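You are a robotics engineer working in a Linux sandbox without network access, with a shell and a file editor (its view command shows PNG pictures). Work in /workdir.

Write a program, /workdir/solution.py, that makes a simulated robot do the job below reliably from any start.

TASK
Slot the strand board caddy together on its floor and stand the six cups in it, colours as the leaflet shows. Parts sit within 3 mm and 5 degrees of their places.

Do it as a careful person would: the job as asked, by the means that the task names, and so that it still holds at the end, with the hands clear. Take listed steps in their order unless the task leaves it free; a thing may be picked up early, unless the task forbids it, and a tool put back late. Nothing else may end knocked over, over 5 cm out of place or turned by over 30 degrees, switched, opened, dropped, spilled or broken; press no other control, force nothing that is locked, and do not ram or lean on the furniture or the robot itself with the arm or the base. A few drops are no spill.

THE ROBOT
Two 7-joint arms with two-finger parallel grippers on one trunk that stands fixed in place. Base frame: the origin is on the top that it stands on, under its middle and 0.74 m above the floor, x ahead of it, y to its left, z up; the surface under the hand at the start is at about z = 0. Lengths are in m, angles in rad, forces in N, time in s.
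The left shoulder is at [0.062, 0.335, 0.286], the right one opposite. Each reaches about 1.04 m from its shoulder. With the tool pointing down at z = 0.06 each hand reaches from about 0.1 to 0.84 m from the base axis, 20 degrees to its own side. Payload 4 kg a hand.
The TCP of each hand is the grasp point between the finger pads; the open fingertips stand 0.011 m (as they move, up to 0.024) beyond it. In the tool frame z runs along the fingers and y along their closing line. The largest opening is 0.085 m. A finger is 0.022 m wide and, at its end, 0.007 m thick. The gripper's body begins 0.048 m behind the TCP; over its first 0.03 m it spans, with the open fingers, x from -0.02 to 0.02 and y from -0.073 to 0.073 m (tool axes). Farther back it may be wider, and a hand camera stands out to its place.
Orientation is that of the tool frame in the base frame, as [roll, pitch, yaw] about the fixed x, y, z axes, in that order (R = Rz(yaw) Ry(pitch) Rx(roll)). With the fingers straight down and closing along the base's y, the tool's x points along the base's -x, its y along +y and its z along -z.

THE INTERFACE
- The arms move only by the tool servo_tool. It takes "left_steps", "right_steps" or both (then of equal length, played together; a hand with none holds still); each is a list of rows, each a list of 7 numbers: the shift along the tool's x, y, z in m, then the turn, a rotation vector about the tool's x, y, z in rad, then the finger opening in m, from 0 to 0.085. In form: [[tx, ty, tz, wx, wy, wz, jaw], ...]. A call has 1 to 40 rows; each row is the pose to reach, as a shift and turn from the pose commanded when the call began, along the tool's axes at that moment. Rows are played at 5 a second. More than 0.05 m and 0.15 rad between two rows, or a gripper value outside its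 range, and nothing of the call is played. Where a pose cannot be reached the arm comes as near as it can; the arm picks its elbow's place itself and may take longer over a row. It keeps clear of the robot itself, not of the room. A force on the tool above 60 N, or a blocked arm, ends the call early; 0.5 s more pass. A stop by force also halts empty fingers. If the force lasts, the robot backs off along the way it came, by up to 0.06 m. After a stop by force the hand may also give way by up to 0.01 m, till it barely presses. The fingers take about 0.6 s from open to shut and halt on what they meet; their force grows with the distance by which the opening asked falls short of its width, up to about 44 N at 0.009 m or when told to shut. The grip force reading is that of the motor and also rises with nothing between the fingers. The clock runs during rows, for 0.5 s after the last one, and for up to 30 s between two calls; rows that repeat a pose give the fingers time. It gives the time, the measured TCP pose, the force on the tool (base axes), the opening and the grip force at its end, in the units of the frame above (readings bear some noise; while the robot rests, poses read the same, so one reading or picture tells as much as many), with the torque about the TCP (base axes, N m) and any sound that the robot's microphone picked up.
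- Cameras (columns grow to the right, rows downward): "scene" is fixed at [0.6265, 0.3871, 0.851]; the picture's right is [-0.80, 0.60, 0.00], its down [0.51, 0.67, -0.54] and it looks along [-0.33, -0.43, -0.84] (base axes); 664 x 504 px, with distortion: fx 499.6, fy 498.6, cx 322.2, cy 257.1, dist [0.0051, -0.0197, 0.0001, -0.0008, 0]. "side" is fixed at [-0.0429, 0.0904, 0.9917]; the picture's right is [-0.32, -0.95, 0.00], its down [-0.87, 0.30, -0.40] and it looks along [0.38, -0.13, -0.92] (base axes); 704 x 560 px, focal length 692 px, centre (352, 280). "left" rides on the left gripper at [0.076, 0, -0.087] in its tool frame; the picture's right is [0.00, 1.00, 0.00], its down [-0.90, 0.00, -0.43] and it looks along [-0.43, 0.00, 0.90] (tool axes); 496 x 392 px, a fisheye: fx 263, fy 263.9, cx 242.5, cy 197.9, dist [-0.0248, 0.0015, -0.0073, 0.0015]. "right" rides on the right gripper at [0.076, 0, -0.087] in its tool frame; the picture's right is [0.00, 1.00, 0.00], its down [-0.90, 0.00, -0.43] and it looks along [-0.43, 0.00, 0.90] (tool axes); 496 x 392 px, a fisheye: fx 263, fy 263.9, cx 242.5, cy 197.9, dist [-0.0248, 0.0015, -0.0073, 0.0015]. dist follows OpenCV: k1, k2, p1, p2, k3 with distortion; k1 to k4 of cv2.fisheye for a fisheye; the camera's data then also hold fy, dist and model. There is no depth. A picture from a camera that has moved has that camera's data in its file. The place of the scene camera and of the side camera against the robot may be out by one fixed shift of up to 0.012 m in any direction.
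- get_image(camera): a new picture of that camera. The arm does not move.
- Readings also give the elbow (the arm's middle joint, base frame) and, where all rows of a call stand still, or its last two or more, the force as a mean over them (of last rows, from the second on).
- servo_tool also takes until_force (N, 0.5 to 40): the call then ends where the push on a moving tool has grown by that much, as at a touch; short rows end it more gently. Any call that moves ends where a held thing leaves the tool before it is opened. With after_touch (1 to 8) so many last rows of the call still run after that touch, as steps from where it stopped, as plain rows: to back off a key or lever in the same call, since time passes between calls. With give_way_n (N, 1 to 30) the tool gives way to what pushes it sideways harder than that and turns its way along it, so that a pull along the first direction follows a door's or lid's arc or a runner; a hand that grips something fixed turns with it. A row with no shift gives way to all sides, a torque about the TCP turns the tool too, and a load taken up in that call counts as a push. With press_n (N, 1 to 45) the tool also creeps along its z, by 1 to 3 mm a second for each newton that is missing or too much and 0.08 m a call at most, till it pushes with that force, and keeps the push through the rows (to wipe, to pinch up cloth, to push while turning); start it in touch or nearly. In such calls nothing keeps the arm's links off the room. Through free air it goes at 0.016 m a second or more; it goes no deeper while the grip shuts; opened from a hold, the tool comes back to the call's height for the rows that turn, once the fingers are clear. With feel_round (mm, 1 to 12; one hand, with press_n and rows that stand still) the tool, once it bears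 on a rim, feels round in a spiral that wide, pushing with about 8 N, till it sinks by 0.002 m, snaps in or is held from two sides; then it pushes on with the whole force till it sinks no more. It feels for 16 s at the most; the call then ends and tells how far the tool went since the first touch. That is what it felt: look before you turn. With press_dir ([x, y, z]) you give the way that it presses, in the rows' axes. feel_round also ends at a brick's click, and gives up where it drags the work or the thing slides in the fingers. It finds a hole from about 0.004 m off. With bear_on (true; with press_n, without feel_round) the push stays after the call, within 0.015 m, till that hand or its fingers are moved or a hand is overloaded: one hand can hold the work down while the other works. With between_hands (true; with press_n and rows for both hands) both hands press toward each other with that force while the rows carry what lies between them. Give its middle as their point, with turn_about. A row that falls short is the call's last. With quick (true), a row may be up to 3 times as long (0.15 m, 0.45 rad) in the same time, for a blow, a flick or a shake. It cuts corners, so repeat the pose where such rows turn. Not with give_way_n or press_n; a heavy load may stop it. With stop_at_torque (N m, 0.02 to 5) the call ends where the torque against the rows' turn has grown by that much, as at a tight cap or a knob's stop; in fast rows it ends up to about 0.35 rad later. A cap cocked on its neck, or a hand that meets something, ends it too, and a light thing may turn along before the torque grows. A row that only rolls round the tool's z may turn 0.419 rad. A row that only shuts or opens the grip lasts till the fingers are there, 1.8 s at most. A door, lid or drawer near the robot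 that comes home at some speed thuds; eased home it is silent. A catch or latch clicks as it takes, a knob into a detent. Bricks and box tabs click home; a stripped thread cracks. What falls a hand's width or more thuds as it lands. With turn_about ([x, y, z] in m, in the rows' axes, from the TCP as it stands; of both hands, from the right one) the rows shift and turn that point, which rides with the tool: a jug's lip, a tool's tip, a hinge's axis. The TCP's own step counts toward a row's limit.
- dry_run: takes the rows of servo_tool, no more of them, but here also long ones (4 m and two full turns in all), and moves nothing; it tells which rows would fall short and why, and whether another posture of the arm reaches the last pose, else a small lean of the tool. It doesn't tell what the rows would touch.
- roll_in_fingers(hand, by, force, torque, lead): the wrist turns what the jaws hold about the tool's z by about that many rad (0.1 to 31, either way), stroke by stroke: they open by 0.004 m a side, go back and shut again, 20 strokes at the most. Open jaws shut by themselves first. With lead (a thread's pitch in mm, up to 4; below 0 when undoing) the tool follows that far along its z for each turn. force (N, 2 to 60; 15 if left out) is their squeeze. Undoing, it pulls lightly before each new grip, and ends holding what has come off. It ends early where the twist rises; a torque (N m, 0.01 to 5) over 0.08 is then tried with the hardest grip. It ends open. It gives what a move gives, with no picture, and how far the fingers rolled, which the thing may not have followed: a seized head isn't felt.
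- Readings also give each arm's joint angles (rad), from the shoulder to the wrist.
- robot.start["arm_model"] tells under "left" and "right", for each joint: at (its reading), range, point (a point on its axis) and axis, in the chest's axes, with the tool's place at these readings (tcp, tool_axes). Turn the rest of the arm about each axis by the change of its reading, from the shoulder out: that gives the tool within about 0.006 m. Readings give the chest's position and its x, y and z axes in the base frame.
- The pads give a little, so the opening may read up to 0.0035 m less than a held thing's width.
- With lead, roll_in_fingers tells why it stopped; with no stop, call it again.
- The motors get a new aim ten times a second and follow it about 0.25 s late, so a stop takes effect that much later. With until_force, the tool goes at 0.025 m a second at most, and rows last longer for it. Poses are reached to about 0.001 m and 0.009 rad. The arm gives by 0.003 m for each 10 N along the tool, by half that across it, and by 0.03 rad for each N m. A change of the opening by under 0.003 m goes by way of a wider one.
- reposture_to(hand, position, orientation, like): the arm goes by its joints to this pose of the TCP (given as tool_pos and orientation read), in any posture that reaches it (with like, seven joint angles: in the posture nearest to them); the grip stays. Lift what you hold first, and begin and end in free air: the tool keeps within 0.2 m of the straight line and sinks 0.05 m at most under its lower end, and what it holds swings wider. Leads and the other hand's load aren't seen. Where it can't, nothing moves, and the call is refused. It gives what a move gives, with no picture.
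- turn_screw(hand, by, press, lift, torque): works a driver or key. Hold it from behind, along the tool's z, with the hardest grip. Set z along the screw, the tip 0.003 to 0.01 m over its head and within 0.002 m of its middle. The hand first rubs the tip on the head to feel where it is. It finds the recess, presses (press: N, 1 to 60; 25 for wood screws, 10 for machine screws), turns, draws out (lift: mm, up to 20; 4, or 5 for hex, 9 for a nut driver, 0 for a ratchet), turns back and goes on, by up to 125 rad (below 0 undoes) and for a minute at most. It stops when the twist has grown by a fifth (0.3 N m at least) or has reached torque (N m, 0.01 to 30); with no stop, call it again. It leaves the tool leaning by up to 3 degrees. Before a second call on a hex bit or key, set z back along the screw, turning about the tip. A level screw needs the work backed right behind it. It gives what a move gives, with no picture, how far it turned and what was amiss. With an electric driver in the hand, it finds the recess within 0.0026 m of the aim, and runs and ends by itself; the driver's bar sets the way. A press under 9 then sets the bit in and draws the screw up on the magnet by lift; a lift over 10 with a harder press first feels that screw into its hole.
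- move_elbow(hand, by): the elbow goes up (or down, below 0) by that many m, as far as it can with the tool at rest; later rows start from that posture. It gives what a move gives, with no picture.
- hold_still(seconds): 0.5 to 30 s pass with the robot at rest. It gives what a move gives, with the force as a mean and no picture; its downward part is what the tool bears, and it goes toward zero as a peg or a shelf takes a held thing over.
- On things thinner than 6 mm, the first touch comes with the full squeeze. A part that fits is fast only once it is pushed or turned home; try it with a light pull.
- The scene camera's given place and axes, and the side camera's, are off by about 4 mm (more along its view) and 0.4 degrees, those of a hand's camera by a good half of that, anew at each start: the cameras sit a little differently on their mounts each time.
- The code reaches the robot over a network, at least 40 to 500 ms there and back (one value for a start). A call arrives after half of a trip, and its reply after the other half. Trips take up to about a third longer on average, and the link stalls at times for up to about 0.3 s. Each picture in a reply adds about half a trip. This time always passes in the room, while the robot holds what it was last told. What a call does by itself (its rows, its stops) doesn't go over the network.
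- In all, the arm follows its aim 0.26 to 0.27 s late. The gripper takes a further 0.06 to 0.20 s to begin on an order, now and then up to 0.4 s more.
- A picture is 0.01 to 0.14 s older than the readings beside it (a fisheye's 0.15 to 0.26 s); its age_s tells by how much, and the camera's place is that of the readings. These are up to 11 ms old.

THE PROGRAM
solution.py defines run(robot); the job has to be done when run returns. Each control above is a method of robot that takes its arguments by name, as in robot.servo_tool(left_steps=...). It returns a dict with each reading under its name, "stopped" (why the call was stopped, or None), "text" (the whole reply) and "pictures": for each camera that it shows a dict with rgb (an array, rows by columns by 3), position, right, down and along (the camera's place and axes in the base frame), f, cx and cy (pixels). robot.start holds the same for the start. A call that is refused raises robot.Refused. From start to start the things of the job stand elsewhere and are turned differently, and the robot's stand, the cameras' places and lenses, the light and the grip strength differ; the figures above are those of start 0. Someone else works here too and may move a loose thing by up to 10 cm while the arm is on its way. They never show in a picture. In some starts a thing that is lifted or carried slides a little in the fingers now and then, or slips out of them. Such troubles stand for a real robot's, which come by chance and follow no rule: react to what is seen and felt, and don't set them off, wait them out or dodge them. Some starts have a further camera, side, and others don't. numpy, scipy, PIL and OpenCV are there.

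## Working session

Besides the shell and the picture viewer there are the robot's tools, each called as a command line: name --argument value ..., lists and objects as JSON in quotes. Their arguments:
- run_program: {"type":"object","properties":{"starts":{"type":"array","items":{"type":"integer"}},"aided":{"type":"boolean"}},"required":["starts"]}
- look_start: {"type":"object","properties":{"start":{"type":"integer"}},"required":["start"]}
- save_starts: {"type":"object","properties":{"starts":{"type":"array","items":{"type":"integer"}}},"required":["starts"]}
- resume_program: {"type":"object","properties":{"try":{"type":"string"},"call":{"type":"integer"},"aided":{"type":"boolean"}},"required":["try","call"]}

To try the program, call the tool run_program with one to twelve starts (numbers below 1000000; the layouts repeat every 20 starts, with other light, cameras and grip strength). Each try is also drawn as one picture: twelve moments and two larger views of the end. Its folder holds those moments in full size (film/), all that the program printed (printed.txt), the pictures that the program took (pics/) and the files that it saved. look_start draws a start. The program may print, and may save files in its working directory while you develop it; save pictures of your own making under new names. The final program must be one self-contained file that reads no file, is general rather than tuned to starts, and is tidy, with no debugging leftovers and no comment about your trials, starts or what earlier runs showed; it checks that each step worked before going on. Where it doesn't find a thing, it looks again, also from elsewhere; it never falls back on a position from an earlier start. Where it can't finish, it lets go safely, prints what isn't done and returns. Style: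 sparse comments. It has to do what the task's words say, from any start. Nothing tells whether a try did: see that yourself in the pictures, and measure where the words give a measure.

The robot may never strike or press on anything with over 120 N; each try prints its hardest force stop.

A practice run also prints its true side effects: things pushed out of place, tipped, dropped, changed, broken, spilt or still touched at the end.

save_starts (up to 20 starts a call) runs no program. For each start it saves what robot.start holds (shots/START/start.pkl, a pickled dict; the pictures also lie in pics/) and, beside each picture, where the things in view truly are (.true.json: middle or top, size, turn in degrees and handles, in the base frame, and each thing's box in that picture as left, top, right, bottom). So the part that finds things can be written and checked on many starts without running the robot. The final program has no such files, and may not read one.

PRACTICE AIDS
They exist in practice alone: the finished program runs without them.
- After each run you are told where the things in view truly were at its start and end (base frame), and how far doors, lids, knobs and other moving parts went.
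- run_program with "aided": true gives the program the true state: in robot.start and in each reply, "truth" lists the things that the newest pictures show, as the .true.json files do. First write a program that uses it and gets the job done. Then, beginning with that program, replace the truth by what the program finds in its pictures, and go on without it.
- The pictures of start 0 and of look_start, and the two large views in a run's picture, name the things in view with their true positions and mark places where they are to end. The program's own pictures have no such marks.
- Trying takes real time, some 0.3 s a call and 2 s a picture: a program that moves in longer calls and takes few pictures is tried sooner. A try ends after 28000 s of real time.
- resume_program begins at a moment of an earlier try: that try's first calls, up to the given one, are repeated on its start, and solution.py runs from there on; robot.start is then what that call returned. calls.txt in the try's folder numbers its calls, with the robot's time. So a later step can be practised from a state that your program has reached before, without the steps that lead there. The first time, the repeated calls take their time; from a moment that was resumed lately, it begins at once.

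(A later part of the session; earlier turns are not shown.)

```bash
cd /workdir && cat src/f_watch.py src/g_plan.py
```

```text
# ---------------------------------------------------------------- keeping track

IN_FINGERS = np.array([0.003, 0.0005, 0.006, 0.005, 0.06, 0.005])


class Watcher(Driver):
    """Finds the things and follows where they go."""

    def family(self, root):
        return [b for b in self.things if root in lineage(b)]

    def roots(self):
        return [b for b in self.things if b.parent is None and not b.astray and b.kind not in ('foot', 'leaflet')]

    def over(self, arm, point, z, yaw):
        way = point[:2] - arm.shoulder[:2]
        return arm.from_polar(np.clip(np.linalg.norm(way), 0.24, 0.64), np.arctan2(way[1], way[0]), z, yaw, 0, 0)

    def survey(self):
        views = [self.as_view(name, picture) for name, picture in self.robot.start['pictures'].items()]
        for arm in sorted(self.arms, key=lambda a: a.pose[1, 3] / a.shoulder[1]):
            self.get_ready(arm)
        for radius, bearing, yaw in ((0.27, -0.35, 1.9), (0.3, -0.6, -1.0), (0.4, 0.0, -1.9)):
            for arm in self.arms:
                side = np.sign(arm.shoulder[1])
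                for goal in (arm.from_polar(radius, bearing * side, 0.42, yaw * side, 0, 0), arm.ready):
                    if self.travel(arm, goal):
                        views.append(self.view(arm.name))
            views += [self.view(name) for name in self.fixed]
            found = Findings(views)
            LOG('survey', views, found)
            if not found.missing:
                break
        else:
            raise Trouble('not found: ' + ', '.join(found.missing))
        self.found, self.floor, self.rack, self.walls = found, found.floor, found.rack, found.table
        self.things += [found.floor, found.rack] + found.boards + found.cups + found.leaflets
        for arm in sorted(self.arms, key=lambda a: -np.linalg.norm(a.shoulder - self.rack.pose[:3, 3])):
            self.take_arm(arm)
            self.calibrate(arm)

    def calibrate(self, arm):
        """See the floor from four sides to learn how the hand's camera sits."""
        for _ in range(3):
            views = []
            for yaw, z, back in ((1.9, 0.13, 0.0), (0.6, 0.2, 0.09), (-0.6, 0.13, 0.0), (-1.9, 0.2, 0.09)):
                goal = self.over(arm, self.floor.pose[:3, 3], z, yaw)
                if any(self.travel(arm, goal @ shift(x), 0.085) for x in (back, 0)):
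                    views.append(self.view(arm.name))
            fit = Fit(views, [self.floor], self.things, {self.floor: PLANAR, arm.mount: MOUNT_PLAY}, ROUGH)
            LOG('calibrate', arm, views, fit)
            if len(views) > 1 and min(fit.agreement(view=view)[0] for view in views) > 0.6:
                return
            fit.undo()
            self.search(arm, self.floor)
        raise Trouble(f'the {arm.name} camera does not agree with itself on the floor')

    def take_arm(self, arm):
        self.park(self.other(arm))
        self.unpark(arm)
        self.active = arm

    def rate(self, view, root, reaches):
        """Fit a thing to a view; gives how well its edges and colours bear the fit out, from 0 to 2."""
        family = self.family(root)
        fit = Fit([view], family, self.things, {root: PLANAR}, reaches)
        agreement, count = fit.agreement()
        self.last_fit = fit  # LOG
        return (agreement + likeness([view], family, self.things)[0]) * (count > 14 and agreement > 0.35)

    def locate(self, view, root, reaches=ROUGH):
        """Measure a thing where it was, or else find it round there."""
        was = root.local
        best_score, best = self.rate(view, root, reaches), root.local
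        LOG('look', None, view, self.last_fit)
        if best_score < 1.65:
            chart = Chart([view], was[:2, 3] - 0.32, was[:2, 3] + 0.32)
            twins = [b for b in self.things if b is not root and (b.kind, b.colour) == (root.kind, root.colour)]
            for _, T in standing_guesses(chart, root, 3):
                for turn in {'cup': (0, 0.5, -0.5), 'floor': (0,), 'rack': np.arange(4) * np.pi / 2}[root.kind]:
                    root.local = T @ flat(0, 0, turn)
                    score = self.rate(view, root, ROUGH) - 0.05
                    free = all(apart(root.pose, b.pose)[0] > 0.04 for b in twins) and apart(root.pose, was)[0] < 0.2
                    if free and score > best_score and likeness([view], self.family(root), self.things)[1] > 0.3:
                        best, best_score = root.local, score
            LOG('say', 'refind', str(root), mm(inv(was) @ best), best_score)
        root.local = best if best_score > 1.25 else was
        return best_score > 1.25

    def search(self, arm, root):
        """Look for a thing from higher up and from other sides."""
        for z, yaw in ((0.3, 0.0), (0.34, 1.7), (0.34, -1.7)):
            if self.travel(arm, self.over(arm, root.pose[:3, 3], z, yaw)):
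                if self.locate(self.view(arm.name), root):
                    return
        if root.kind != 'cup':
            raise Trouble(f'the {root} is not to be seen')
        self.find_fallen(arm, root, [root.middle])

    def stereo_pairs(self, arm, spot, height):
        pairs = []
        for yaw in (1.9, 0, -1.9):
            goals = [self.over(arm, spot, height, yaw) @ shift(0.024, y) for y in (-0.025, 0.025)]
            pairs.append([self.view(arm.name) for goal in goals if self.travel(arm, goal, 0.085)])
        return [pair for pair in pairs if len(pair) == 2]

    def find_fallen(self, arm, body, spots):
        """Find a thing that may lie anyhow, first near these spots and then all round them."""
        body.parent, body.astray = None, True
        self.things = [b for b in self.things if b is not body]
        spots = list(spots) + [spots[0] + (x, y, 0) for x, y in ((0, 0.2), (0, -0.2), (0.15, 0), (-0.15, 0))]
        for attempt in range(8):
            spot = np.r_[spots[0][:2], 0.03]
            if attempt > 1:
                arm = min(self.arms, key=lambda a: abs(np.linalg.norm(a.shoulder - spot) - 0.5) + 0.15 * (a is arm) * (attempt == 2))
            self.take_arm(arm)
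            pairs = self.stereo_pairs(arm, spot, 0.2) or self.stereo_pairs(arm, spot, 0.3)
            for view in itertools.chain(*pairs): LOG('keep', view, 'fallen')
            for root in self.roots() if pairs else ():
                sights = [likeness(pair[:1], self.family(root), self.things)[1] for pair in pairs]
                if max(sights) > 0.6 and np.linalg.norm(root.middle - spot) < 0.3:
                    self.locate(pairs[np.argmax(sights)][0], root)
            score = (find_cup if body.kind == 'cup' else find_board)(body, pairs, self.things, spot) if pairs else 0
            LOG('say', 'NOTE found', str(body), '%.2f' % score, np.round(body.middle * 1000), body.pose[:3, 2].round(2), 'spot', np.round(spot * 1000))
            off = np.linalg.norm((body.middle - spot)[:2])
            if score > (1.45 if body.kind == 'cup' else 1.0) and off < 0.14:
                self.things.append(body)
                return
            spots = [body.middle] + spots[1:] if score > 0.9 and off > 0.07 else spots[1:] + spots[:1]
        raise Trouble(f'the {body} has fallen and is not to be seen')

    def look_round(self, arm, body, above, jaw):
        """Measure a thing that is astray from about the pose above its grip; False if it is not as expected."""
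        views = [self.view(arm.name) for y in (-0.035, 0.035, 0) if self.travel(arm, above @ shift(0, y), jaw)]
        other = self.other(arm)
        fit = Fit(views, [body], self.things + [hand_body(other.pose, other.opening)], {body: ANY_WAY / 3}, ROUGH)
        LOG('look', arm, views, fit)
        agreement, count = fit.agreement()
        if agreement < 0.5 or count < 30:
            fit.undo()
        return agreement >= 0.5 and count >= 30

    def watch(self, view):
        """Follow things that are no longer where they stood; gives those that cannot be found in this view."""
        gone = []
        for root in self.roots():
            share, sight = likeness([view], self.family(root), self.things)
            if sight > 0.5 and share < 0.5 + 0.1 * (root.kind != 'cup'):
                LOG('say', 'amiss', str(root), share, sight)
                if not self.locate(view, root):
                    gone.append(root)
        return gone

    def follow_held(self, arm, view):
        body = arm.held
        was = body.local
        if arm.grain is None:
            pads = Body('cup', np.eye(4), arm)
            body.parent = pads
            match = Fit([view], [body], self.things, {pads: IN_FINGERS}, ROUGH[1:]).agreement()[0]
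            slide = twist(pads.local)
            turned, sunk = abs(slide[4]) > 0.055, arm.pose[2, :3] @ slide[:3] < -0.003
            body.parent = arm
            if match > 0.6 and (turned or sunk):
                body.local = frame(slide[:3], slide[3:] * turned) @ was
        else:
            pose, match = arm.grain.slid(view, was)
            body.local = pose if match > 0.25 else was
        LOG('held', body, was, match)

    def glance(self, arm, root):
        """Measure anew what the hand holds and the thing that it touches."""
        view = self.view(arm.name)
        self.follow_held(arm, view)
        fit = Fit([view], self.family(root), self.things, {root: PLANAR}, FINE)
        LOG('look', arm, view, fit)
        if fit.agreement()[0] < 0.55:
            fit.undo()

    def look(self, arm, root, reaches=FINE):
        """Measure a thing, and what the hand holds, anew; False if the thing was far from where it stood."""
        view, was = self.view(arm.name), root.pose
        if arm.held:
            self.follow_held(arm, view)
        gone = self.watch(view) if self.locate(view, root, reaches) else [root]
        if gone:
            self.rise(arm, 0.05)
        for thing in gone:
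            if thing is root or not arm.held:
                self.search(arm, thing)
        gone = [thing for thing in gone if thing is root or not arm.held]
        return not gone and apart(was, root.pose)[0] < 0.012


# ---------------------------------------------------------------- grips and places

LIFT = 0.075


class Grip:
    """A tool pose in a thing's frame, with the opening to come with and the width between the pads."""

    def __init__(self, pad, inset, jaw, width, cost, drop=0.0):
        self.pose = pad @ shift(z=inset - tip_reach(width))
        self.jaw, self.width, self.cost, self.drop = jaw, width, cost, drop


def board_grips(kind):
    top, depths = {'side': (WALL, (0.035, 0.028)), 'cross': (WALL, (0.024,)), 'handle': (0.12, (0.036, 0.024))}[kind]
    for depth, flip, lean in itertools.product(depths, (0, np.pi), (0, 0.17, -0.17, 0.35, -0.35, 0.52, -0.52)):
        height = top - depth + 0.012 * np.cos(lean) + 0.011 * abs(np.sin(lean))
        yield Grip(pointing_down((0, 0, height), flip, lean), 0.012, 0.022, THICK, 6 * lean ** 2 + 60 * (depths[0] - depth))


def cup_grips():
    slope = CUP_HALF * (1 - CUP_TAPER) / CUP_TOP
    for drop, quarter, lean in itertools.product((0.007, 0), range(4), (0, 0.2, -0.2, 0.45, -0.45, 0.7, -0.7)):
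        turn, cost = flat(0, 0, quarter * np.pi / 2), 10 * lean ** 2 + (drop == 0)
        height = CUP_TOP - 0.0142 - drop + 0.007 * np.cos(lean) + 0.011 * abs(np.sin(lean))
        yield Grip(turn @ pointing_down((0, 0, height), 0, lean), 0.007, 0.066, 2 * CUP_HALF, cost, drop)
        wall = turn @ frame((0, CUP_HALF - 0.001 - slope * drop, height), (-slope, 0, 0))
        for flip in (0, np.pi):
            yield Grip(wall @ pointing_down((0, 0, 0), flip, lean), 0.007, 0.014, 0.0028, 0.7 + cost, drop)


def rough_board_grips(kind):
    """Across the board's width from either face, and across its thickness from all round."""
    spans = {'side': [(0.063, -TAB, WALL), (0.015, 0, WALL)], 'cross': [(0.047, 0, WALL), (0.018, 0, WALL)],
             'handle': [(0.025, 0.1, 0.12), (0.014, 0, 0.074), (0.103, 0, WALL)]}[kind]
    for (x, low, high), end, face, flip, lean in itertools.product(spans, (-1, 1), (-1, 1), (0, np.pi), (0, 0.3, -0.3)):
        pad = frame((end * x, 0, (low + high) / 2), (face * np.pi / 2, 0, 0)) @ pointing_down((0, 0, 0.011 * abs(np.sin(lean))), flip, lean)
        for inset, spare in ((0.009, 0.011), (0.002, 0.011)):
            yield Grip(pad, inset, min(0.085, high - low + spare), high - low, 150 * x ** 2 + 12 * lean ** 2 + 0.5 * (inset < 0.005))
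    shape = SHAPES[kind]
    patch = np.array(list(itertools.product(np.arange(-0.01, 0.011, 0.004), [0], np.arange(-0.026, 0, 0.004))))
    for lean, offset in itertools.product(np.arange(0, 6.2, np.pi / 8), np.arange(-0.09, 0.1, 0.03)):
        for depth in np.arange(-0.12, 0.04, 0.003):
            tip = pointing_down(shape.middle, 0, lean) @ shift(offset, 0, depth)
            if (gaps(shape.planes, apply(tip, patch)) < 0.0005).sum() >= 20:
                yield from (Grip(tip @ flat(0, 0, flip), 0, 0.019, THICK, 0.5 + 150 * (offset ** 2 + depth ** 2)) for flip in (0, np.pi))
                break


def rough_cup_grips():
    for quarter, lean, inset in itertools.product(range(4), np.arange(0, 6.2, np.pi / 12), (0.003, -0.008)):
        yield Grip(pointing_down((0, 0, CUP_TOP / 2), quarter * np.pi / 2, lean), inset, 0.064, 0.0492, 1 + (inset < 0))


def keeping_off(kind, grips):
    """Those grips in which the hand's body and camera keep off the thing."""
    return [g for g in grips if gaps(gripper(g.width)[0][:5], apply(inv(g.pose), SHAPES[kind].skin)).min() > 0.012]


GRIPS = {kind: keeping_off(kind, cup_grips() if kind == 'cup' else board_grips(kind)) for kind in ('side', 'cross', 'handle', 'cup')}


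def rough_grips(kind):
    """Grips that will do to pick up a thing that is astray."""
    return keeping_off(kind, rough_cup_grips() if kind == 'cup' else rough_board_grips(kind))


class Place:
    """Where a thing is to go, in its parent's frame. At entry above that it may first touch; at rim it must fit."""

    def __init__(self, parent, local, entry=0.0, rim=None, aside=0.0, lie=np.eye(4)):
        self.parent, self.local, self.entry, self.aside, self.lie = parent, local, entry, aside, lie
        self.rim = entry if rim is None else rim

    def pose(self, turn, offset=np.eye(4)):
        return (np.eye(4) if self.parent is None else self.parent.pose) @ self.local @ offset @ flat(0, 0, turn) @ self.lie

    def hover(self, turn):
        return self.pose(turn, shift(0, self.aside, self.entry + 0.03))


def lying(kind, roll):
    """The pose of a thing that rests at the origin, rolled about its x."""
    shape = SHAPES[kind]
    T = frame(turn=(roll, 0, 0)) @ shift(*-shape.middle)
    return raised(T, -apply(T, shape.corners)[:, 2].min())


class Move:
    def __init__(self, arm, body, grip, place, turn):
        self.arm, self.body, self.grip, self.place, self.turn = arm, body, grip, place, turn
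        self.drop = grip.drop if place.entry else 0.0

    def short_of_grip(self, distance):
        pick = self.body.pose @ self.grip.pose
        return pick @ shift(z=-distance) if self.body.astray else raised(pick, distance)

    def poses(self):
        """Above the thing, on it, above its place and in its place."""
        put = raised(self.place.pose(self.turn) @ self.grip.pose, self.drop)
        return self.short_of_grip(LIFT), self.short_of_grip(0), self.place.hover(self.turn) @ self.grip.pose, put

    def cost(self, which=(0, 1, 2, 3)):
        poses, total = self.poses(), self.grip.cost
        for i in which:
            total += self.arm.strain(poses[i]) / 2 if np.isfinite(total) else 0
        return total


class Planner(Watcher):
    """Chooses arm, grip and way."""

    def __init__(self, robot):
        super().__init__(robot)
        self.mishaps, self.known, self.floor_shift = [], {}, None

    def rooms(self, arm, body, joints=None, hands=()):
        """The room with the thing and without it; the other arm is parked unless its joints are given."""
        other = self.other(arm)
        links = other.capsules(other.park_joints) if joints is None else other.capsules(joints)[:4]
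        return [Room([b for b in self.things if b is not without] + list(hands), links, self.walls, True) for without in (None, body)]

    def lift_off(self, move, room, pick):
        """The way up with the thing in hand; a loose one may be drawn away from what overhangs it."""
        load = apply(move.body.pose, move.body.shape.skin[::2]) + (0, 0, 0.01)
        slants = [(0, 0)] + [(0.012, 0), (-0.012, 0), (0, 0.012), (0, -0.012)] * (move.body.parent is None)

        def gap(slant):
            return min(0.005, *(room.gap(load + (*slant, z), 0.01) for z in (0.003, 0.03, 0.06)))
        bend = shift(*max(slants, key=gap), 0.015) @ pick
        clear = raised(bend, 0.015)
        return straight(pick, bend, 0.006) + straight(bend, clear, 0.01) + straight(clear, raised(bend, LIFT - 0.015))

    def descent(self, arm, upper, lower, jaw, room, free):
        """The joints above a pose that the empty hand can get down to, or None."""
        key = arm, room, jaw, tuple(lower.round(4).ravel())
            start = (arm.elbow_up(arm.joints), arm.aim) if arm is self.active else (arm.ready_joints, arm.ready)
            way = free.hand_clear(arm, lower, jaw, 0.002) and room.route(arm, *start, upper, jaw)
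            self.known[key] = way[1] if way and free.trace(arm, way[1], straight(upper, lower), jaw, 0.002) is not None else None

    def reaches(self, move, room, free):
        above, pick = move.poses()[:2]
        if free.hand_clear(move.arm, pick, move.grip.width, 0.001):
            return self.descent(move.arm, above, pick, move.grip.jaw, room, free)
        return None

    def feasible(self, move, room, free, onward=None):
        """The joints at the end of the move, or None if it cannot be made."""
        arm, jaw, onward = move.arm, move.grip.jaw, onward or free
        _, pick, hover, put = move.poses()
        if not (free.hand_clear(arm, pick, jaw, 0.002) and onward.hand_clear(arm, put, jaw, 0.002)):
            return None
        if self.descent(arm, hover, put, jaw, onward, onward) is None or (q := self.reaches(move, room, free)) is None:
            return None
        lifted = self.lift_off(move, onward, pick)[-1]
        q = onward.trace(arm, q, [lifted], jaw, 0.002)
        load = apply(inv(move.grip.pose), move.body.shape.skin)
        way = None if q is None else onward.route(arm, arm.elbow_up(q), lifted, hover, jaw, load)
        return way and onward.trace(arm, way[1], straight(hover, put), jaw, 0.002)

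    def plan(self, bodies, places, grips=None, turns=None):
        """The easiest move of one of these things to one of these places, or None."""
        options, rooms, self.known = [], {}, {}
        for arm, body in itertools.product(self.arms, bodies):
            rooms[arm, body] = room, free = self.rooms(arm, body)
            for grip in grips or GRIPS[body.kind]:
                moves = [Move(arm, body, grip, place, turn) for place in places for turn in turns or body.turns]
                if moves and np.isfinite(moves[0].cost((0, 1))) and free.hand_clear(arm, moves[0].poses()[1], grip.jaw, 0.002):
                    for move in moves:
                        yaws = [arm.polar(T)[3] for T in move.poses()[1::2]]
                        extra = 0.5 * (arm is not self.active) + 3 * self.mishaps.count((arm, body, grip))
                        options.append((move.cost() + extra + 0.05 * abs(yaws[0] - yaws[1]), move))
        options = sorted((option for option in options if np.isfinite(option[0])), key=lambda option: option[0])
        return next((m for _, m in options if self.feasible(m, *rooms[m.arm, m.body]) is not None), None)

    def way_in(self, arm, body, grips, places, room):
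        """The easiest move with one of these grips whose end the arm can get to, or None."""
        moves = [Move(arm, body, grip, place, turn) for grip in grips for place in places for turn in body.turns]
        costs = [places.index(move.place) + move.cost((2, 3)) for move in moves]
        moves = [moves[i] for i in np.argsort(costs) if np.isfinite(costs[i])]
        return next((m for m in moves if self.descent(arm, *m.poses()[2:], m.grip.jaw, room, room) is not None), None)

    def hand_over_options(self, giver, body, places):
        taker, (room, free) = self.other(giver), self.rooms(giver, body)
        spots = ((0.38, 0, 0.24), (0.3, 0, 0.3), (0.46, 0, 0.32), (0.38, 0.1, 0.3), (0.38, -0.1, 0.3))
        air = [Place(None, flat(x, y, yaw, z), lie=frame(turn=(roll, 0, 0)) @ shift(*-body.shape.middle))
               for (x, y, z), yaw, roll in itertools.product(spots, np.arange(12) * np.pi / 6, np.arange(-2, 3) * np.pi / 4)]
        onward = self.rooms(taker, body)[1]
        seconds = [(move, move.cost((2, 3)) + np.array([taker.strain(spot.pose(0) @ grip.pose) for spot in air]))
                   for grip in GRIPS[body.kind] if (move := self.way_in(taker, body, [grip], places, onward))]
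        firsts = sorted((Move(giver, body, grip, air[0], 0) for grip in rough_grips(body.kind)), key=lambda m: m.cost((0, 1)))
        count = 0
        for first in firsts:
            grip, cost = first.grip, first.cost((0, 1)) + 3 * self.mishaps.count((giver, body, first.grip))
            if count == 10 or not np.isfinite(cost):
                return
            mates = [s for s in seconds if hands_apart(grip, s[0].grip)] if free.hand_clear(giver, first.poses()[1], grip.jaw, 0.002) else []
            if mates and self.reaches(first, room, free) is not None:
                count += 1
                costs = cost + np.array([giver.strain(spot.pose(0) @ grip.pose) for spot in air]) + [mate[1] for mate in mates]
                for i, j in zip(*np.unravel_index(np.argsort(costs, axis=None)[:12], costs.shape)):
                    yield costs[i, j], Move(giver, body, grip, air[j], 0), mates[i][0], (room, free), onward

    def plan_hand_over(self, body, places):
        """One arm's move into the air and the other's from there, or None."""
        self.known, was = {}, body.local
        options = [o for giver in self.arms for o in self.hand_over_options(giver, body, places) if np.isfinite(o[0])]
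        for _, first, second, rooms, onward in sorted(options, key=lambda option: option[0]):
            joints = self.feasible(first, *rooms)
            if joints is not None:
                body.local, active, self.active = first.place.pose(0), self.active, None
                hand = hand_body(body.local @ first.grip.pose, first.grip.width)
                works = self.feasible(second, *self.rooms(second.arm, body, joints, [hand]), onward) is not None
                body.local, self.active = was, active
                if works:
                    return first, second
        return None

    def table_places(self, body, roll=0.0, count=10):
        """Bare places on the table, those first that both arms reach best."""
        room, lie = Room([b for b in self.things if b is not body], [], self.walls), lying(body.kind, roll)
        size, half = (0.065, 0) if body.kind == 'cup' else (0.08 if body.kind == 'handle' else 0.045, body.shape.corners[:, 0].max() - 0.02)
        line = np.unique([(x, 0, 0.012) for x in np.linspace(-half, half, 5)], axis=0)
        patch = (line[:, None] + [(r * np.cos(a), r * np.sin(a), 0) for r in (0.02, size / 2, size) for a in np.arange(0, 6.2, 0.3)]).reshape(-1, 3)
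        spots = []
        for x, y, turn in itertools.product(np.arange(0.09, 0.66, 0.03), np.arange(-0.51, 0.6, 0.03), range(4 if half else 1)):
            T = flat(x, y, heading(self.floor.pose) + turn * np.pi / 4)
            if all(self.found.bare_round(*p[:2]) > size for p in apply(T, line)):
                if room.gap(apply(T, patch), 0.02) > 0.008 and room.robot_gap(apply(T, patch), []) > 0.03:
                    spots.append((max(abs(np.hypot(*(arm.shoulder[:2] - (x, y))) - 0.42) for arm in self.arms), T))
        spread = []
        for _, T in sorted(spots, key=lambda spot: spot[0]):
            if all(apart(T, other)[0] > 0.055 for other in spread):
                spread.append(T)
        return [Place(None, T, lie=lie) for T in spread[:count]]

    def stations(self, body):
        """Where a thing can be stood for a while."""
        if body.kind == 'cup':
            return self.table_places(body)
        taken = [round(b.local[1, 3] / RACK_PITCH) + 3 for b in self.things if b.parent is self.rack]
        return [Place(self.rack, rack_slot(i, body.kind), RACK_TOP - RACK_FOOT) for i, made_for in enumerate(RACK_ORDER)
                if i not in taken and (made_for == 'cross') == (body.kind == 'cross')]

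    def plan_retrieval(self, body, places):
        """The moves that take a thing that is astray to its place, or at least to where it lies better."""
        for goals in (places, self.stations(body)):
            if move := self.plan([body], goals):
                return [move]
        if body.kind == 'cup':
            moves = self.plan_righting(body)
        else:
            moves = self.plan_hand_over(body, places + self.stations(body)) or self.plan_clearing(body)
        if not moves:
            raise Trouble(f'the {body} lies where no hand can take it')
        return moves

    def plan_clearing(self, body):
        """Stand a board on the bare table, or else lay it there."""
        for roll in (0, np.pi / 2, -np.pi / 2):
            spots = [spot for spot in self.table_places(body, roll) if np.linalg.norm(spot.local[:2, 3] - body.middle[:2]) > 0.05]
            if move := self.plan([body], spots[:5], rough_grips(body.kind)):
                return [move]
        return None

    def plan_righting(self, body):
        """Stand a cup upright, or else lay it where that can be done."""
        grips, was = rough_grips('cup'), body.local
        if move := self.plan([body], self.table_places(body, 0, 6), grips):
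            return [move]
        for spot, turn in itertools.product(self.table_places(body, np.pi / 2, 6), body.turns):
            if move := self.plan([body], [spot], grips, [turn]):
                body.local = spot.pose(turn)
                onward = self.plan([body], self.table_places(body, 0, 3), grips)
                body.local = was
                if onward:
                    return [move]
        return None


def hands_apart(first, second):
    """Whether two hands can come to and hold one thing with these grips."""
    return all(gaps(gripper(first.jaw)[0], apply(inv(first.pose) @ second.pose @ shift(z=-d), gripper(second.jaw)[1])).min() > 0.012
               for d in (0, 0.03, 0.06))
```

```bash
cd /workdir && cat src/h_job.py
```

```text
# ---------------------------------------------------------------- handling

def steps(start, goal, step):
    n = int(np.ceil(apart(start, goal)[0] / step))
    return [blend(start, goal)(f) for f in np.linspace(0, 1, n + 1)[1:]]


class Handler(Planner):
    """Takes things and puts them in place."""
    chance = np.random.default_rng(1)

    def come_near(self, move):
        """Bring the open hand to just short of its grip; False if the thing is not as the plan expects."""
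        arm, body, jaw = move.arm, move.body, move.grip.jaw
        if not self.travel(arm, move.short_of_grip(LIFT), jaw):
            raise Trouble(f'there is no way to the {body}')
        if body.astray:
            if self.look_round(arm, body, move.short_of_grip(LIFT), jaw):
                return self.travel(arm, move.short_of_grip(LIFT), jaw)
            if body.parent is None:
                self.find_fallen(arm, body, [body.middle])
            return False
        if not self.look(arm, body.parent or body, ROUGH):
            return False
        if self.play(arm, straight(arm.aim, move.short_of_grip(0.04), 0.015), rest=3) or not self.look(arm, body.parent or body):
            self.rise(arm, 0.04)
            return False
        self.trim(arm, 0.7)
        return True

    def pick(self, move):
        """Take the thing, also from the other hand; False if that did not work."""
        arm, body, grip, giver = move.arm, move.body, move.grip, self.other(move.arm)
        if not self.come_near(move):
            return False
        bend, pick = move.short_of_grip(0.036), move.short_of_grip(0)
        back = unit(bend[:3, 3] - pick[:3, 3])
        self.play(arm, steps(arm.aim, bend, 0.004) + steps(bend, pick, 0.004), rest=1, until_force=7)
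        LOG('down', arm, pick, None)
        if (arm.pose - pick)[:3, 3] @ back < 0.004:
            self.set_jaw(arm, 0.0)
        LOG('shut', arm, pick, None)
        if not max(grip.width - 0.004, 0.6 * grip.width) < arm.opening < grip.width + 0.003:
            self.mishaps.append((arm, body, grip))
            self.set_jaw(arm, grip.jaw)
            self.rise(arm, LIFT, back)
            return False
        way = [] if giver.held else self.lift_off(move, self.room(arm, body), arm.aim)
        off = twist(inv(arm.pose) @ body.pose @ grip.pose) * (1, 0, 1, 0, 1, 0)
        body.parent, body.local = arm, frame(off[:3], off[3:]) @ inv(grip.pose)
        arm.held, arm.grip, arm.grain = body, grip, None
        if giver.held:
            giver.held = None
            self.set_jaw(giver, giver.grip.jaw)
            self.rise(giver, 0.07, -giver.aim[:3, 2])
        if body.kind != 'cup' and grip in GRIPS[body.kind]:
            self.mark_held(arm)
        self.play(arm, way, rest=2)
        LOG('lifted', arm, raised(pick, LIFT), None)
        return True

    def mark_held(self, arm):
        view, body = self.view(arm.name), arm.held
        fit = Fit([view], [body], self.things, {body: (0.001, 0.0004, 0, 0, 0, 0.003)}, FINE)
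        LOG('look', arm, view, fit)
        if fit.agreement()[0] < 0.7:
            fit.undo()
        arm.grain = Grain(view, body)

    @staticmethod
    def height(move):
        return move.body.pose[2, 3] - move.place.pose(0)[2, 3]

    @staticmethod
    def goal(move, height, offset=(0, 0, 0)):
        return move.place.pose(move.turn, flat(*offset, height)) @ inv(move.body.local)

    def rub(self, move, size):
        """Slide the board about on the rim under a light push, so that it drops in where it fits."""
        arm = move.arm
        for phase in self.chance.uniform(0, 2 * np.pi, (4, 3)):
            offsets = size * np.sin(phase + np.outer(range(14), (0.4, 0.95, 0.6))) * (0.0016, 0.0012, 0.009)
            height = self.height(move)
            self.play(arm, [self.goal(move, height, offset) for offset in offsets], press_n=2.5, press_dir=(-arm.aim[2, :3]).tolist())
            arm.aim = raised(arm.aim, arm.pose[2, 3] - arm.aim[2, 3])
            LOG('say', '   rub h %.1f' % (1000 * self.height(move)), np.round(twist(inv(move.place.pose(move.turn)) @ move.body.pose)[[0, 1, 5]] * 1000, 1), np.round(arm.force, 1), np.round(arm.moment, 2))
            if self.height(move) < move.place.rim - 0.003:
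                return

    def enter(self, move):
        """Bring the board's joints in, never pushing hard enough to turn it in the fingers."""
        arm, body, place = move.arm, move.body, move.place
        for size in (1, 1.4, 1, 1.8, 1, 1.4, 2):
            held = body.local
            self.play(arm, steps(arm.aim, self.goal(move, place.entry + 0.004), 0.004), rest=2, until_force=7)
            self.trim(arm, 0.5)
            start = self.goal(move, self.height(move))
            self.play(arm, [start] + steps(start, self.goal(move, place.rim - 0.005), 0.0012), rest=1, until_force=3.5)
            LOG('say', '   peck at', np.round(twist(inv(place.pose(move.turn)) @ body.pose)[[0, 1, 5]] * 1000, 1), 'h %.1f' % (1000 * self.height(move)), np.round(arm.force, 1))
            if self.height(move) > place.rim - 0.003:
                self.rub(move, size)
            self.glance(arm, place.parent)
            if self.height(move) < place.rim - 0.003 and apart(held, body.local)[1] < 0.015 and self.push_home(move):
                return True
            self.draw_out(move, 0.008)
            if not self.look(arm, place.parent):
                break
        return False

    def draw_out(self, move, clearance):
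        arm = move.arm
        self.trim(arm)
        self.play(arm, steps(arm.aim, raised(arm.aim, max(0.004, move.place.entry + clearance - self.height(move))), 0.003), rest=2)

    def push_home(self, move):
        arm, held = move.arm, move.body.local
        for force in (6, 10, 14):
            self.play(arm, steps(arm.aim, raised(arm.aim, -self.height(move) - 0.004), 0.002), rest=1, until_force=force)
            LOG('say', '   home h %.1f' % (1000 * self.height(move)), np.round(arm.force, 1), np.round(arm.moment, 2))
            if self.height(move) > 0.002:
                self.glance(arm, move.place.parent)
            if self.height(move) <= 0.002:
                return True
            if apart(held, move.body.local)[1] > 0.025:
                break
            self.trim(arm)
            self.play(arm, [arm.aim @ frame((x, y, -0.001)) for x, y in ((0.001, 0), (0, 0.001), (-0.001, 0), (0, -0.001), (0, 0))], rest=1)
        return False

    def lower(self, move):
        """Lower a cup into its cell, or a thing onto the table."""
        arm, place = move.arm, move.place
        for x, y in ((0, 0), (0, 0), (0.003, 0), (-0.003, 0), (0, 0.003), (0, -0.003)):
            top = self.goal(move, place.entry + 0.004, (x, y, 0))
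            bottom = self.goal(move, -0.003, (x, y, 0))
            bottom[2, 3] = max(bottom[2, 3], move.poses()[3][2, 3] - 0.002)
            self.play(arm, steps(arm.aim, top, 0.004) + steps(top, bottom, 0.003), rest=1, until_force=5)
            LOG('say', '   cup h %.1f' % (1000 * self.height(move)), np.round(arm.force, 1))
            if place.parent is None:
                return True
            if self.height(move) < 0.022:
                self.centre(move)
                return True
            self.play(arm, steps(arm.aim, raised(arm.aim, 0.015), 0.005), rest=2)
            self.glance(arm, place.parent)
        return False

    def centre(self, move):
        """Bring a cup to the very middle of its cell."""
        arm = move.arm
        self.glance(arm, move.place.parent)
        for _ in range(3):
            goal = self.goal(move, max(self.height(move), 0.001))
            LOG('say', '   centre', mm(inv(goal) @ arm.pose), np.round(arm.force, 1))
            if np.linalg.norm((move.body.pose - move.place.pose(0))[:2, 3]) < 0.0006:
                return
            self.trim(arm)
            self.play(arm, [goal], rest=2, until_force=4)

    def let_go(self, move):
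        arm, body, place = move.arm, move.body, move.place
        body.put(place.pose(move.turn), place.parent)
        body.astray, arm.held = place.parent is None and (body.kind != 'cup' or place.lie[2, 2] < 0.9), None
        self.set_jaw(arm, move.grip.jaw)
        self.rise(arm, 0.06)

    def put(self, move):
        arm, body, place = move.arm, move.body, move.place
        for _ in range(4):
            if not self.travel(arm, place.hover(move.turn) @ inv(body.local)):
                raise Trouble(f'there is no way to the place of the {body}')
            if place.parent is None or self.look(arm, place.parent, ROUGH):
                break
        else:
            raise Trouble(f'the place of the {body} is not to be seen')
        if not (self.lower(move) if body.kind == 'cup' or place.parent is None else self.enter(move)):
            self.draw_out(move, 0.03)
            raise Trouble(f'the {body} does not go in')
        if place.parent is self.floor and self.floor_shift is not None:
            self.slide_floor(move)
        self.let_go(move)

    def slide_floor(self, move):
        """Draw the floor along by the board that stands in it."""
        arm, start, way, self.floor_shift = move.arm, move.arm.pose, self.floor_shift, None
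        self.trim(arm)
        self.play(arm, steps(arm.aim, raised(way @ arm.aim, 0.002), 0.003), rest=2, until_force=10)
        self.floor.local = shift(*(arm.pose - start)[:2, 3]) @ self.floor.local
        LOG('say', 'NOTE slid', mm(inv(start) @ arm.pose), np.round(arm.force, 1))
        self.glance(arm, self.floor)
        self.push_home(move)

    def set_down(self, arm):
        """Put what the hand holds on the table, or else back in the rack."""
        body, room = arm.held, self.room(arm)
        rolls = sorted(np.arange(4) * np.pi / 2, key=lambda roll: (lying(body.kind, roll) @ inv(body.local))[2, 2])
        places = self.table_places(body, 0 if arm.grip in GRIPS[body.kind] else rolls[0]) + self.stations(body) * (arm.grain is not None)
        load = apply(body.local, body.shape.skin)
        for place, turn in itertools.product(places, body.turns):
            move = Move(arm, body, arm.grip, place, turn)
            hover, put = move.poses()[2:]
            way = np.isfinite(move.cost((2, 3))) and room.route(arm, arm.joints, arm.aim, hover, arm.opening, load)
            if way and room.trace(arm, way[1], straight(hover, put), arm.grip.jaw, 0.001) is not None:
                return self.put(move)
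        raise Trouble(f'there is no room to set the {body} down')

    def carry_out(self, moves):
        """Make one move, or two with a hand-over between them; False if the thing was not taken."""
        first, last = moves[0], moves[-1]
        for move in moves: LOG('say', '==', move.arm.name, str(move.body), mm(move.grip.pose), 'to', mm(move.place.pose(move.turn)), 'w', move.grip.width)
        self.take_arm(first.arm)
        if not self.pick(first):
            return False
        if last is not first:
            if not self.travel(first.arm, first.poses()[3]):
                raise Trouble(f'there is no way to hand the {first.body} over')
            self.unpark(last.arm)
            if not (self.pick(last) or self.pick(last)):
                raise Trouble(f'the {last.arm.name} hand cannot take the {first.body} over')
            self.take_arm(last.arm)
        self.put(last)
        if not last.body.astray:
            self.look(last.arm, last.place.parent or last.body)
        return True

    def recover(self, trouble):
        """Free the hands after a mishap, and find what has fallen."""
        LOG('say', 'NOTE recover', trouble)
        if not isinstance(trouble, Lost):
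            arm = next((arm for arm in self.arms if arm.held), self.active)
            try:
                self.rise(arm, 0.03)
                if arm.held:
                    self.take_arm(arm)
                    self.set_down(arm)
                return
            except Lost as lost:
                trouble = lost
        arm = trouble.arm
        body, arm.held = arm.held, None
        self.things.remove(body)
        self.rise(arm, 0.07)
        self.find_fallen(arm, body, trouble.spots)


# ---------------------------------------------------------------- the job

ALLOWED, ASIDE = np.array([0.003, np.radians(5)]), 0.005
CUP_PLAY, BOARD_PLAY = (0.002, 0.002, 0.0005, 0.01, 0.01, 0.05), (0.001, 0.0005, 0.003, 0.01, 0.02, 0.005)


class Job(Handler):
    def __init__(self, robot):
        super().__init__(robot)
        self.stages, self.placed = [], {}

    @property
    def done(self):
        return {part: place for part, place in self.placed.items() if part.parent is self.floor}

    def lay_out(self):
        """The leaflet's steps: kind, colour and places."""
        floor = self.floor
        self.stages = [('side', 'wood', [Place(floor, shift(0, y, 0), TAB) for y in (-PITCH, PITCH)]),
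                      ('cross', 'wood', [Place(floor, flat(x * PITCH, 0, np.pi / 2), WALL, WALL / 2) for x in (-1.5, -0.5, 0.5, 1.5)]),
                      ('handle', 'wood', [Place(floor, np.eye(4), WALL, WALL / 2)])]
        for column, (row, side) in itertools.product((1, 0, 2), enumerate((1, -1))):
            place = Place(floor, shift((column - 1) * PITCH, side * PITCH / 2, 0), WALL, aside=side * ASIDE)
            self.stages.append(('cup', self.found.pattern[3 * row + column], [place]))

    def cells_in_reach(self, way):
        """Whether, with the floor shifted so, a hand could bring a cup into each cell with room to spare."""
        floor = Body('floor', way @ self.floor.pose)
        parts = [Body(kind, place.local, floor) for kind, _, places in self.stages for place in places]
        scene = [b for b in self.things if b.kind in ('foot', 'rack', 'leaflet')] + [floor]
        for i, cup in list(enumerate(parts))[-6:]:
            place = Place(floor, cup.local, WALL, aside=ASIDE * np.sign(cup.local[1, 3]))
            for arm in self.arms:
                links = [(a, b, radius + 0.007) for a, b, radius in self.other(arm).capsules(self.other(arm).park_joints)]
                if self.way_in(arm, cup, GRIPS['cup'], [place], Room(scene + parts[:i], links, self.walls, True)):
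                    break
            else:
                return False
        return True

    def make_room(self):
        """If the floor lies too near the robot, choose a small shift for it over bare table."""
        if self.cells_in_reach(np.eye(4)):
            return
        room, outline = Room([b for b in self.things if b is not self.floor], [], self.walls), apply(self.floor.pose, self.floor.shape.skin)
        for angle in (0, 0.6, -0.6, 1.2, -1.2, 1.8, -1.8, np.pi):
            way = shift(0.038 * np.cos(angle), 0.038 * np.sin(angle))
            points = apply(way, outline) + (0, 0, 0.012)
            if room.gap(points, 0.02) > 0.01 and min(self.found.bare_round(*p[:2]) for p in points) > 0.01 and self.cells_in_reach(way):
                self.floor_shift = way
                return

    def transfer(self, bodies, places):
        """Bring one of the things to one of the places; gives the move, or None if none is possible."""
        trouble = Trouble(f'the {bodies[0]} cannot be brought to its place')
        for _ in range(10):
            astray = [body for body in bodies if body.astray]
            moves = self.plan_retrieval(astray[0], places) if astray else [self.plan(bodies, places)]
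            if moves[0] is None:
                return None
            try:
                if self.carry_out(moves) and moves[-1].place in places:
                    return moves[-1]
            except Trouble as mishap:
                trouble = mishap
                self.mishaps += [(move.arm, move.body, move.grip) for move in moves]
                self.recover(mishap)
        raise trouble

    def fill(self, kind, colour, places):
        for _ in range(12):
            free = [place for place in places if place not in self.done.values()]
            if not free:
                return
            bodies = [b for b in self.things if (b.kind, b.colour) == (kind, colour) and b not in self.done]
            if not bodies:
                raise Trouble(f'a {Body(kind, None, colour=colour)} is missing')
            if move := self.transfer(bodies, free):
                self.placed[move.body] = move.place
                self.measure(move.arm, [self.latest], [move.body])
                self.touch_up(move.body, 0.6 if kind == 'cup' else 0.9)
            elif not (kind == 'cross' and self.shift_handle()) and not self.relay(bodies, free):
                break
        raise Trouble(f'no arm can bring the {bodies[0]} to its place')

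    def misfit(self, part):
        """How far a part sits from its place, as a share of what is allowed."""
        return np.max(part.off(self.placed[part].pose(0)) / ALLOWED)

    def touch_up(self, part, limit):
        for _ in range(2):
            if part in self.done and self.misfit(part) > limit and (move := self.transfer([part], [self.placed[part]])):
                self.measure(move.arm, [self.latest], [part])

    def measure(self, arm, views, parts):
        """See how parts sit in the caddy, and look for those that are not there."""
        plays = {part: CUP_PLAY if part.kind == 'cup' else BOARD_PLAY for part in parts}
        fit = Fit(views, self.family(self.floor), self.things, {self.floor: PLANAR, **plays}, FINE)
        LOG('look', arm, views, fit)
        for part in parts:
            share, sight = likeness(views, [part], self.things)
            LOG('say', '   seat', str(part), np.round(1000 * (part.middle - apply(self.placed[part].pose(0), part.shape.middle)), 1), 'at', np.round(1000 * part.middle, 1), 'off %.1f turn %.1f' % tuple(part.off(self.placed[part].pose(0)) * (1000, 57.3)), 'ag %.2f like %.2f %.2f' % (fit.agreement(part)[0], share, sight))
            if sight > 0.15 and (share < 0.5 or fit.agreement(part)[0] < 0.3):
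                self.find_fallen(arm, part, [part.middle])
                part.astray = self.misfit(part) > 2.5
                part.put(part.pose, None if part.astray else self.floor)
            elif part.kind != 'cup' and len(views) == 1 and self.misfit(part) < 0.9:
                part.local = fit.origin[part]

    def shift_handle(self):
        """The tall handle board keeps the hand off its neighbours in the rack."""
        handle = self.found.boards[-1]
        return handle.local[1, 3] > 0.1 and any(self.transfer([handle], [slot]) for slot in self.stations(handle))

    def relay(self, bodies, places):
        """Stand one of the things where it can be taken on from."""
        body = bodies[0]
        for station in self.stations(body):
            was = body.parent, body.local
            body.put(station.pose(0), station.parent)
            onward = self.plan([body], places)
            body.parent, body.local = was
            if onward and self.transfer(bodies, [station]):
                return True
        return False

    def inspect(self):
        """Look the caddy over from three sides."""
        arm = min(self.arms, key=lambda a: abs(np.linalg.norm(a.shoulder - self.floor.middle) - 0.5) + 0.1 * (a is not self.active))
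        self.take_arm(arm)
        goals = [self.over(arm, self.floor.middle, 0.2, yaw) @ shift(0.03) for yaw in (1.9, 0, -1.9)]
        views = [self.view(arm.name) for goal in goals if self.travel(arm, goal, 0.085)]
        if not (views and self.locate(views[0], self.floor)):
            raise Trouble('the caddy cannot be looked over')
        self.measure(arm, views, list(self.done))

    def assemble(self):
        self.survey()
        self.lay_out()
        self.make_room()
        boards, cups = self.stages[:3], self.stages[3:]
        for stage in boards:
            self.fill(*stage)
        self.inspect()
        if len(self.undone()) > len(cups):
            raise Trouble('the boards do not sit as they should')
        for _ in range(3):
            for stage in cups:
                try:
                    self.fill(*stage)
                except Trouble as trouble:
                    if any(arm.held for arm in self.arms):
                        raise
                    print(f'Going on, though {trouble}.')
                    LOG('trouble', trouble)
            self.inspect()
            for part in self.done:
                if part.kind == 'cup':
                    self.touch_up(part, 0.75)
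            if not self.undone():
                return

    def stand_back(self):
        """Let go of what is held, where it cannot fall far, and take the hands away."""
        for arm in sorted(self.arms, key=lambda a: a.pose[2, 3]):
            if arm.held:
                with contextlib.suppress(Trouble, self.robot.Refused):
                    self.set_down(arm)
            if arm.held:
                arm.held = None
                self.play(arm, steps(arm.aim, raised(arm.aim, -arm.aim[2, 3]), 0.004), until_force=5)
                self.set_jaw(arm, arm.grip.jaw)
            self.rise(arm, max(0.0, 0.28 - arm.aim[2, 3]))

    def undone(self):
        good = [place for part, place in self.done.items() if self.misfit(part) <= 1]
        names = [str(Body(kind, None, colour=colour)) for kind, colour, places in self.stages for place in places if place not in good]
        return names if self.stages else ['all parts']


def run(robot):
    job = Job(robot)
    JOB[0] = job  # LOG
    try:
        job.assemble()
    except Exception as trouble:
        print(f'Stopped: {trouble}.')
        LOG('trouble', trouble)
    with contextlib.suppress(Trouble, robot.Refused):
        job.stand_back()
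    print('Not in place: ' + ', '.join(job.undone()) + '.' if job.undone() else 'The caddy is together and the six cups stand in it.')
```

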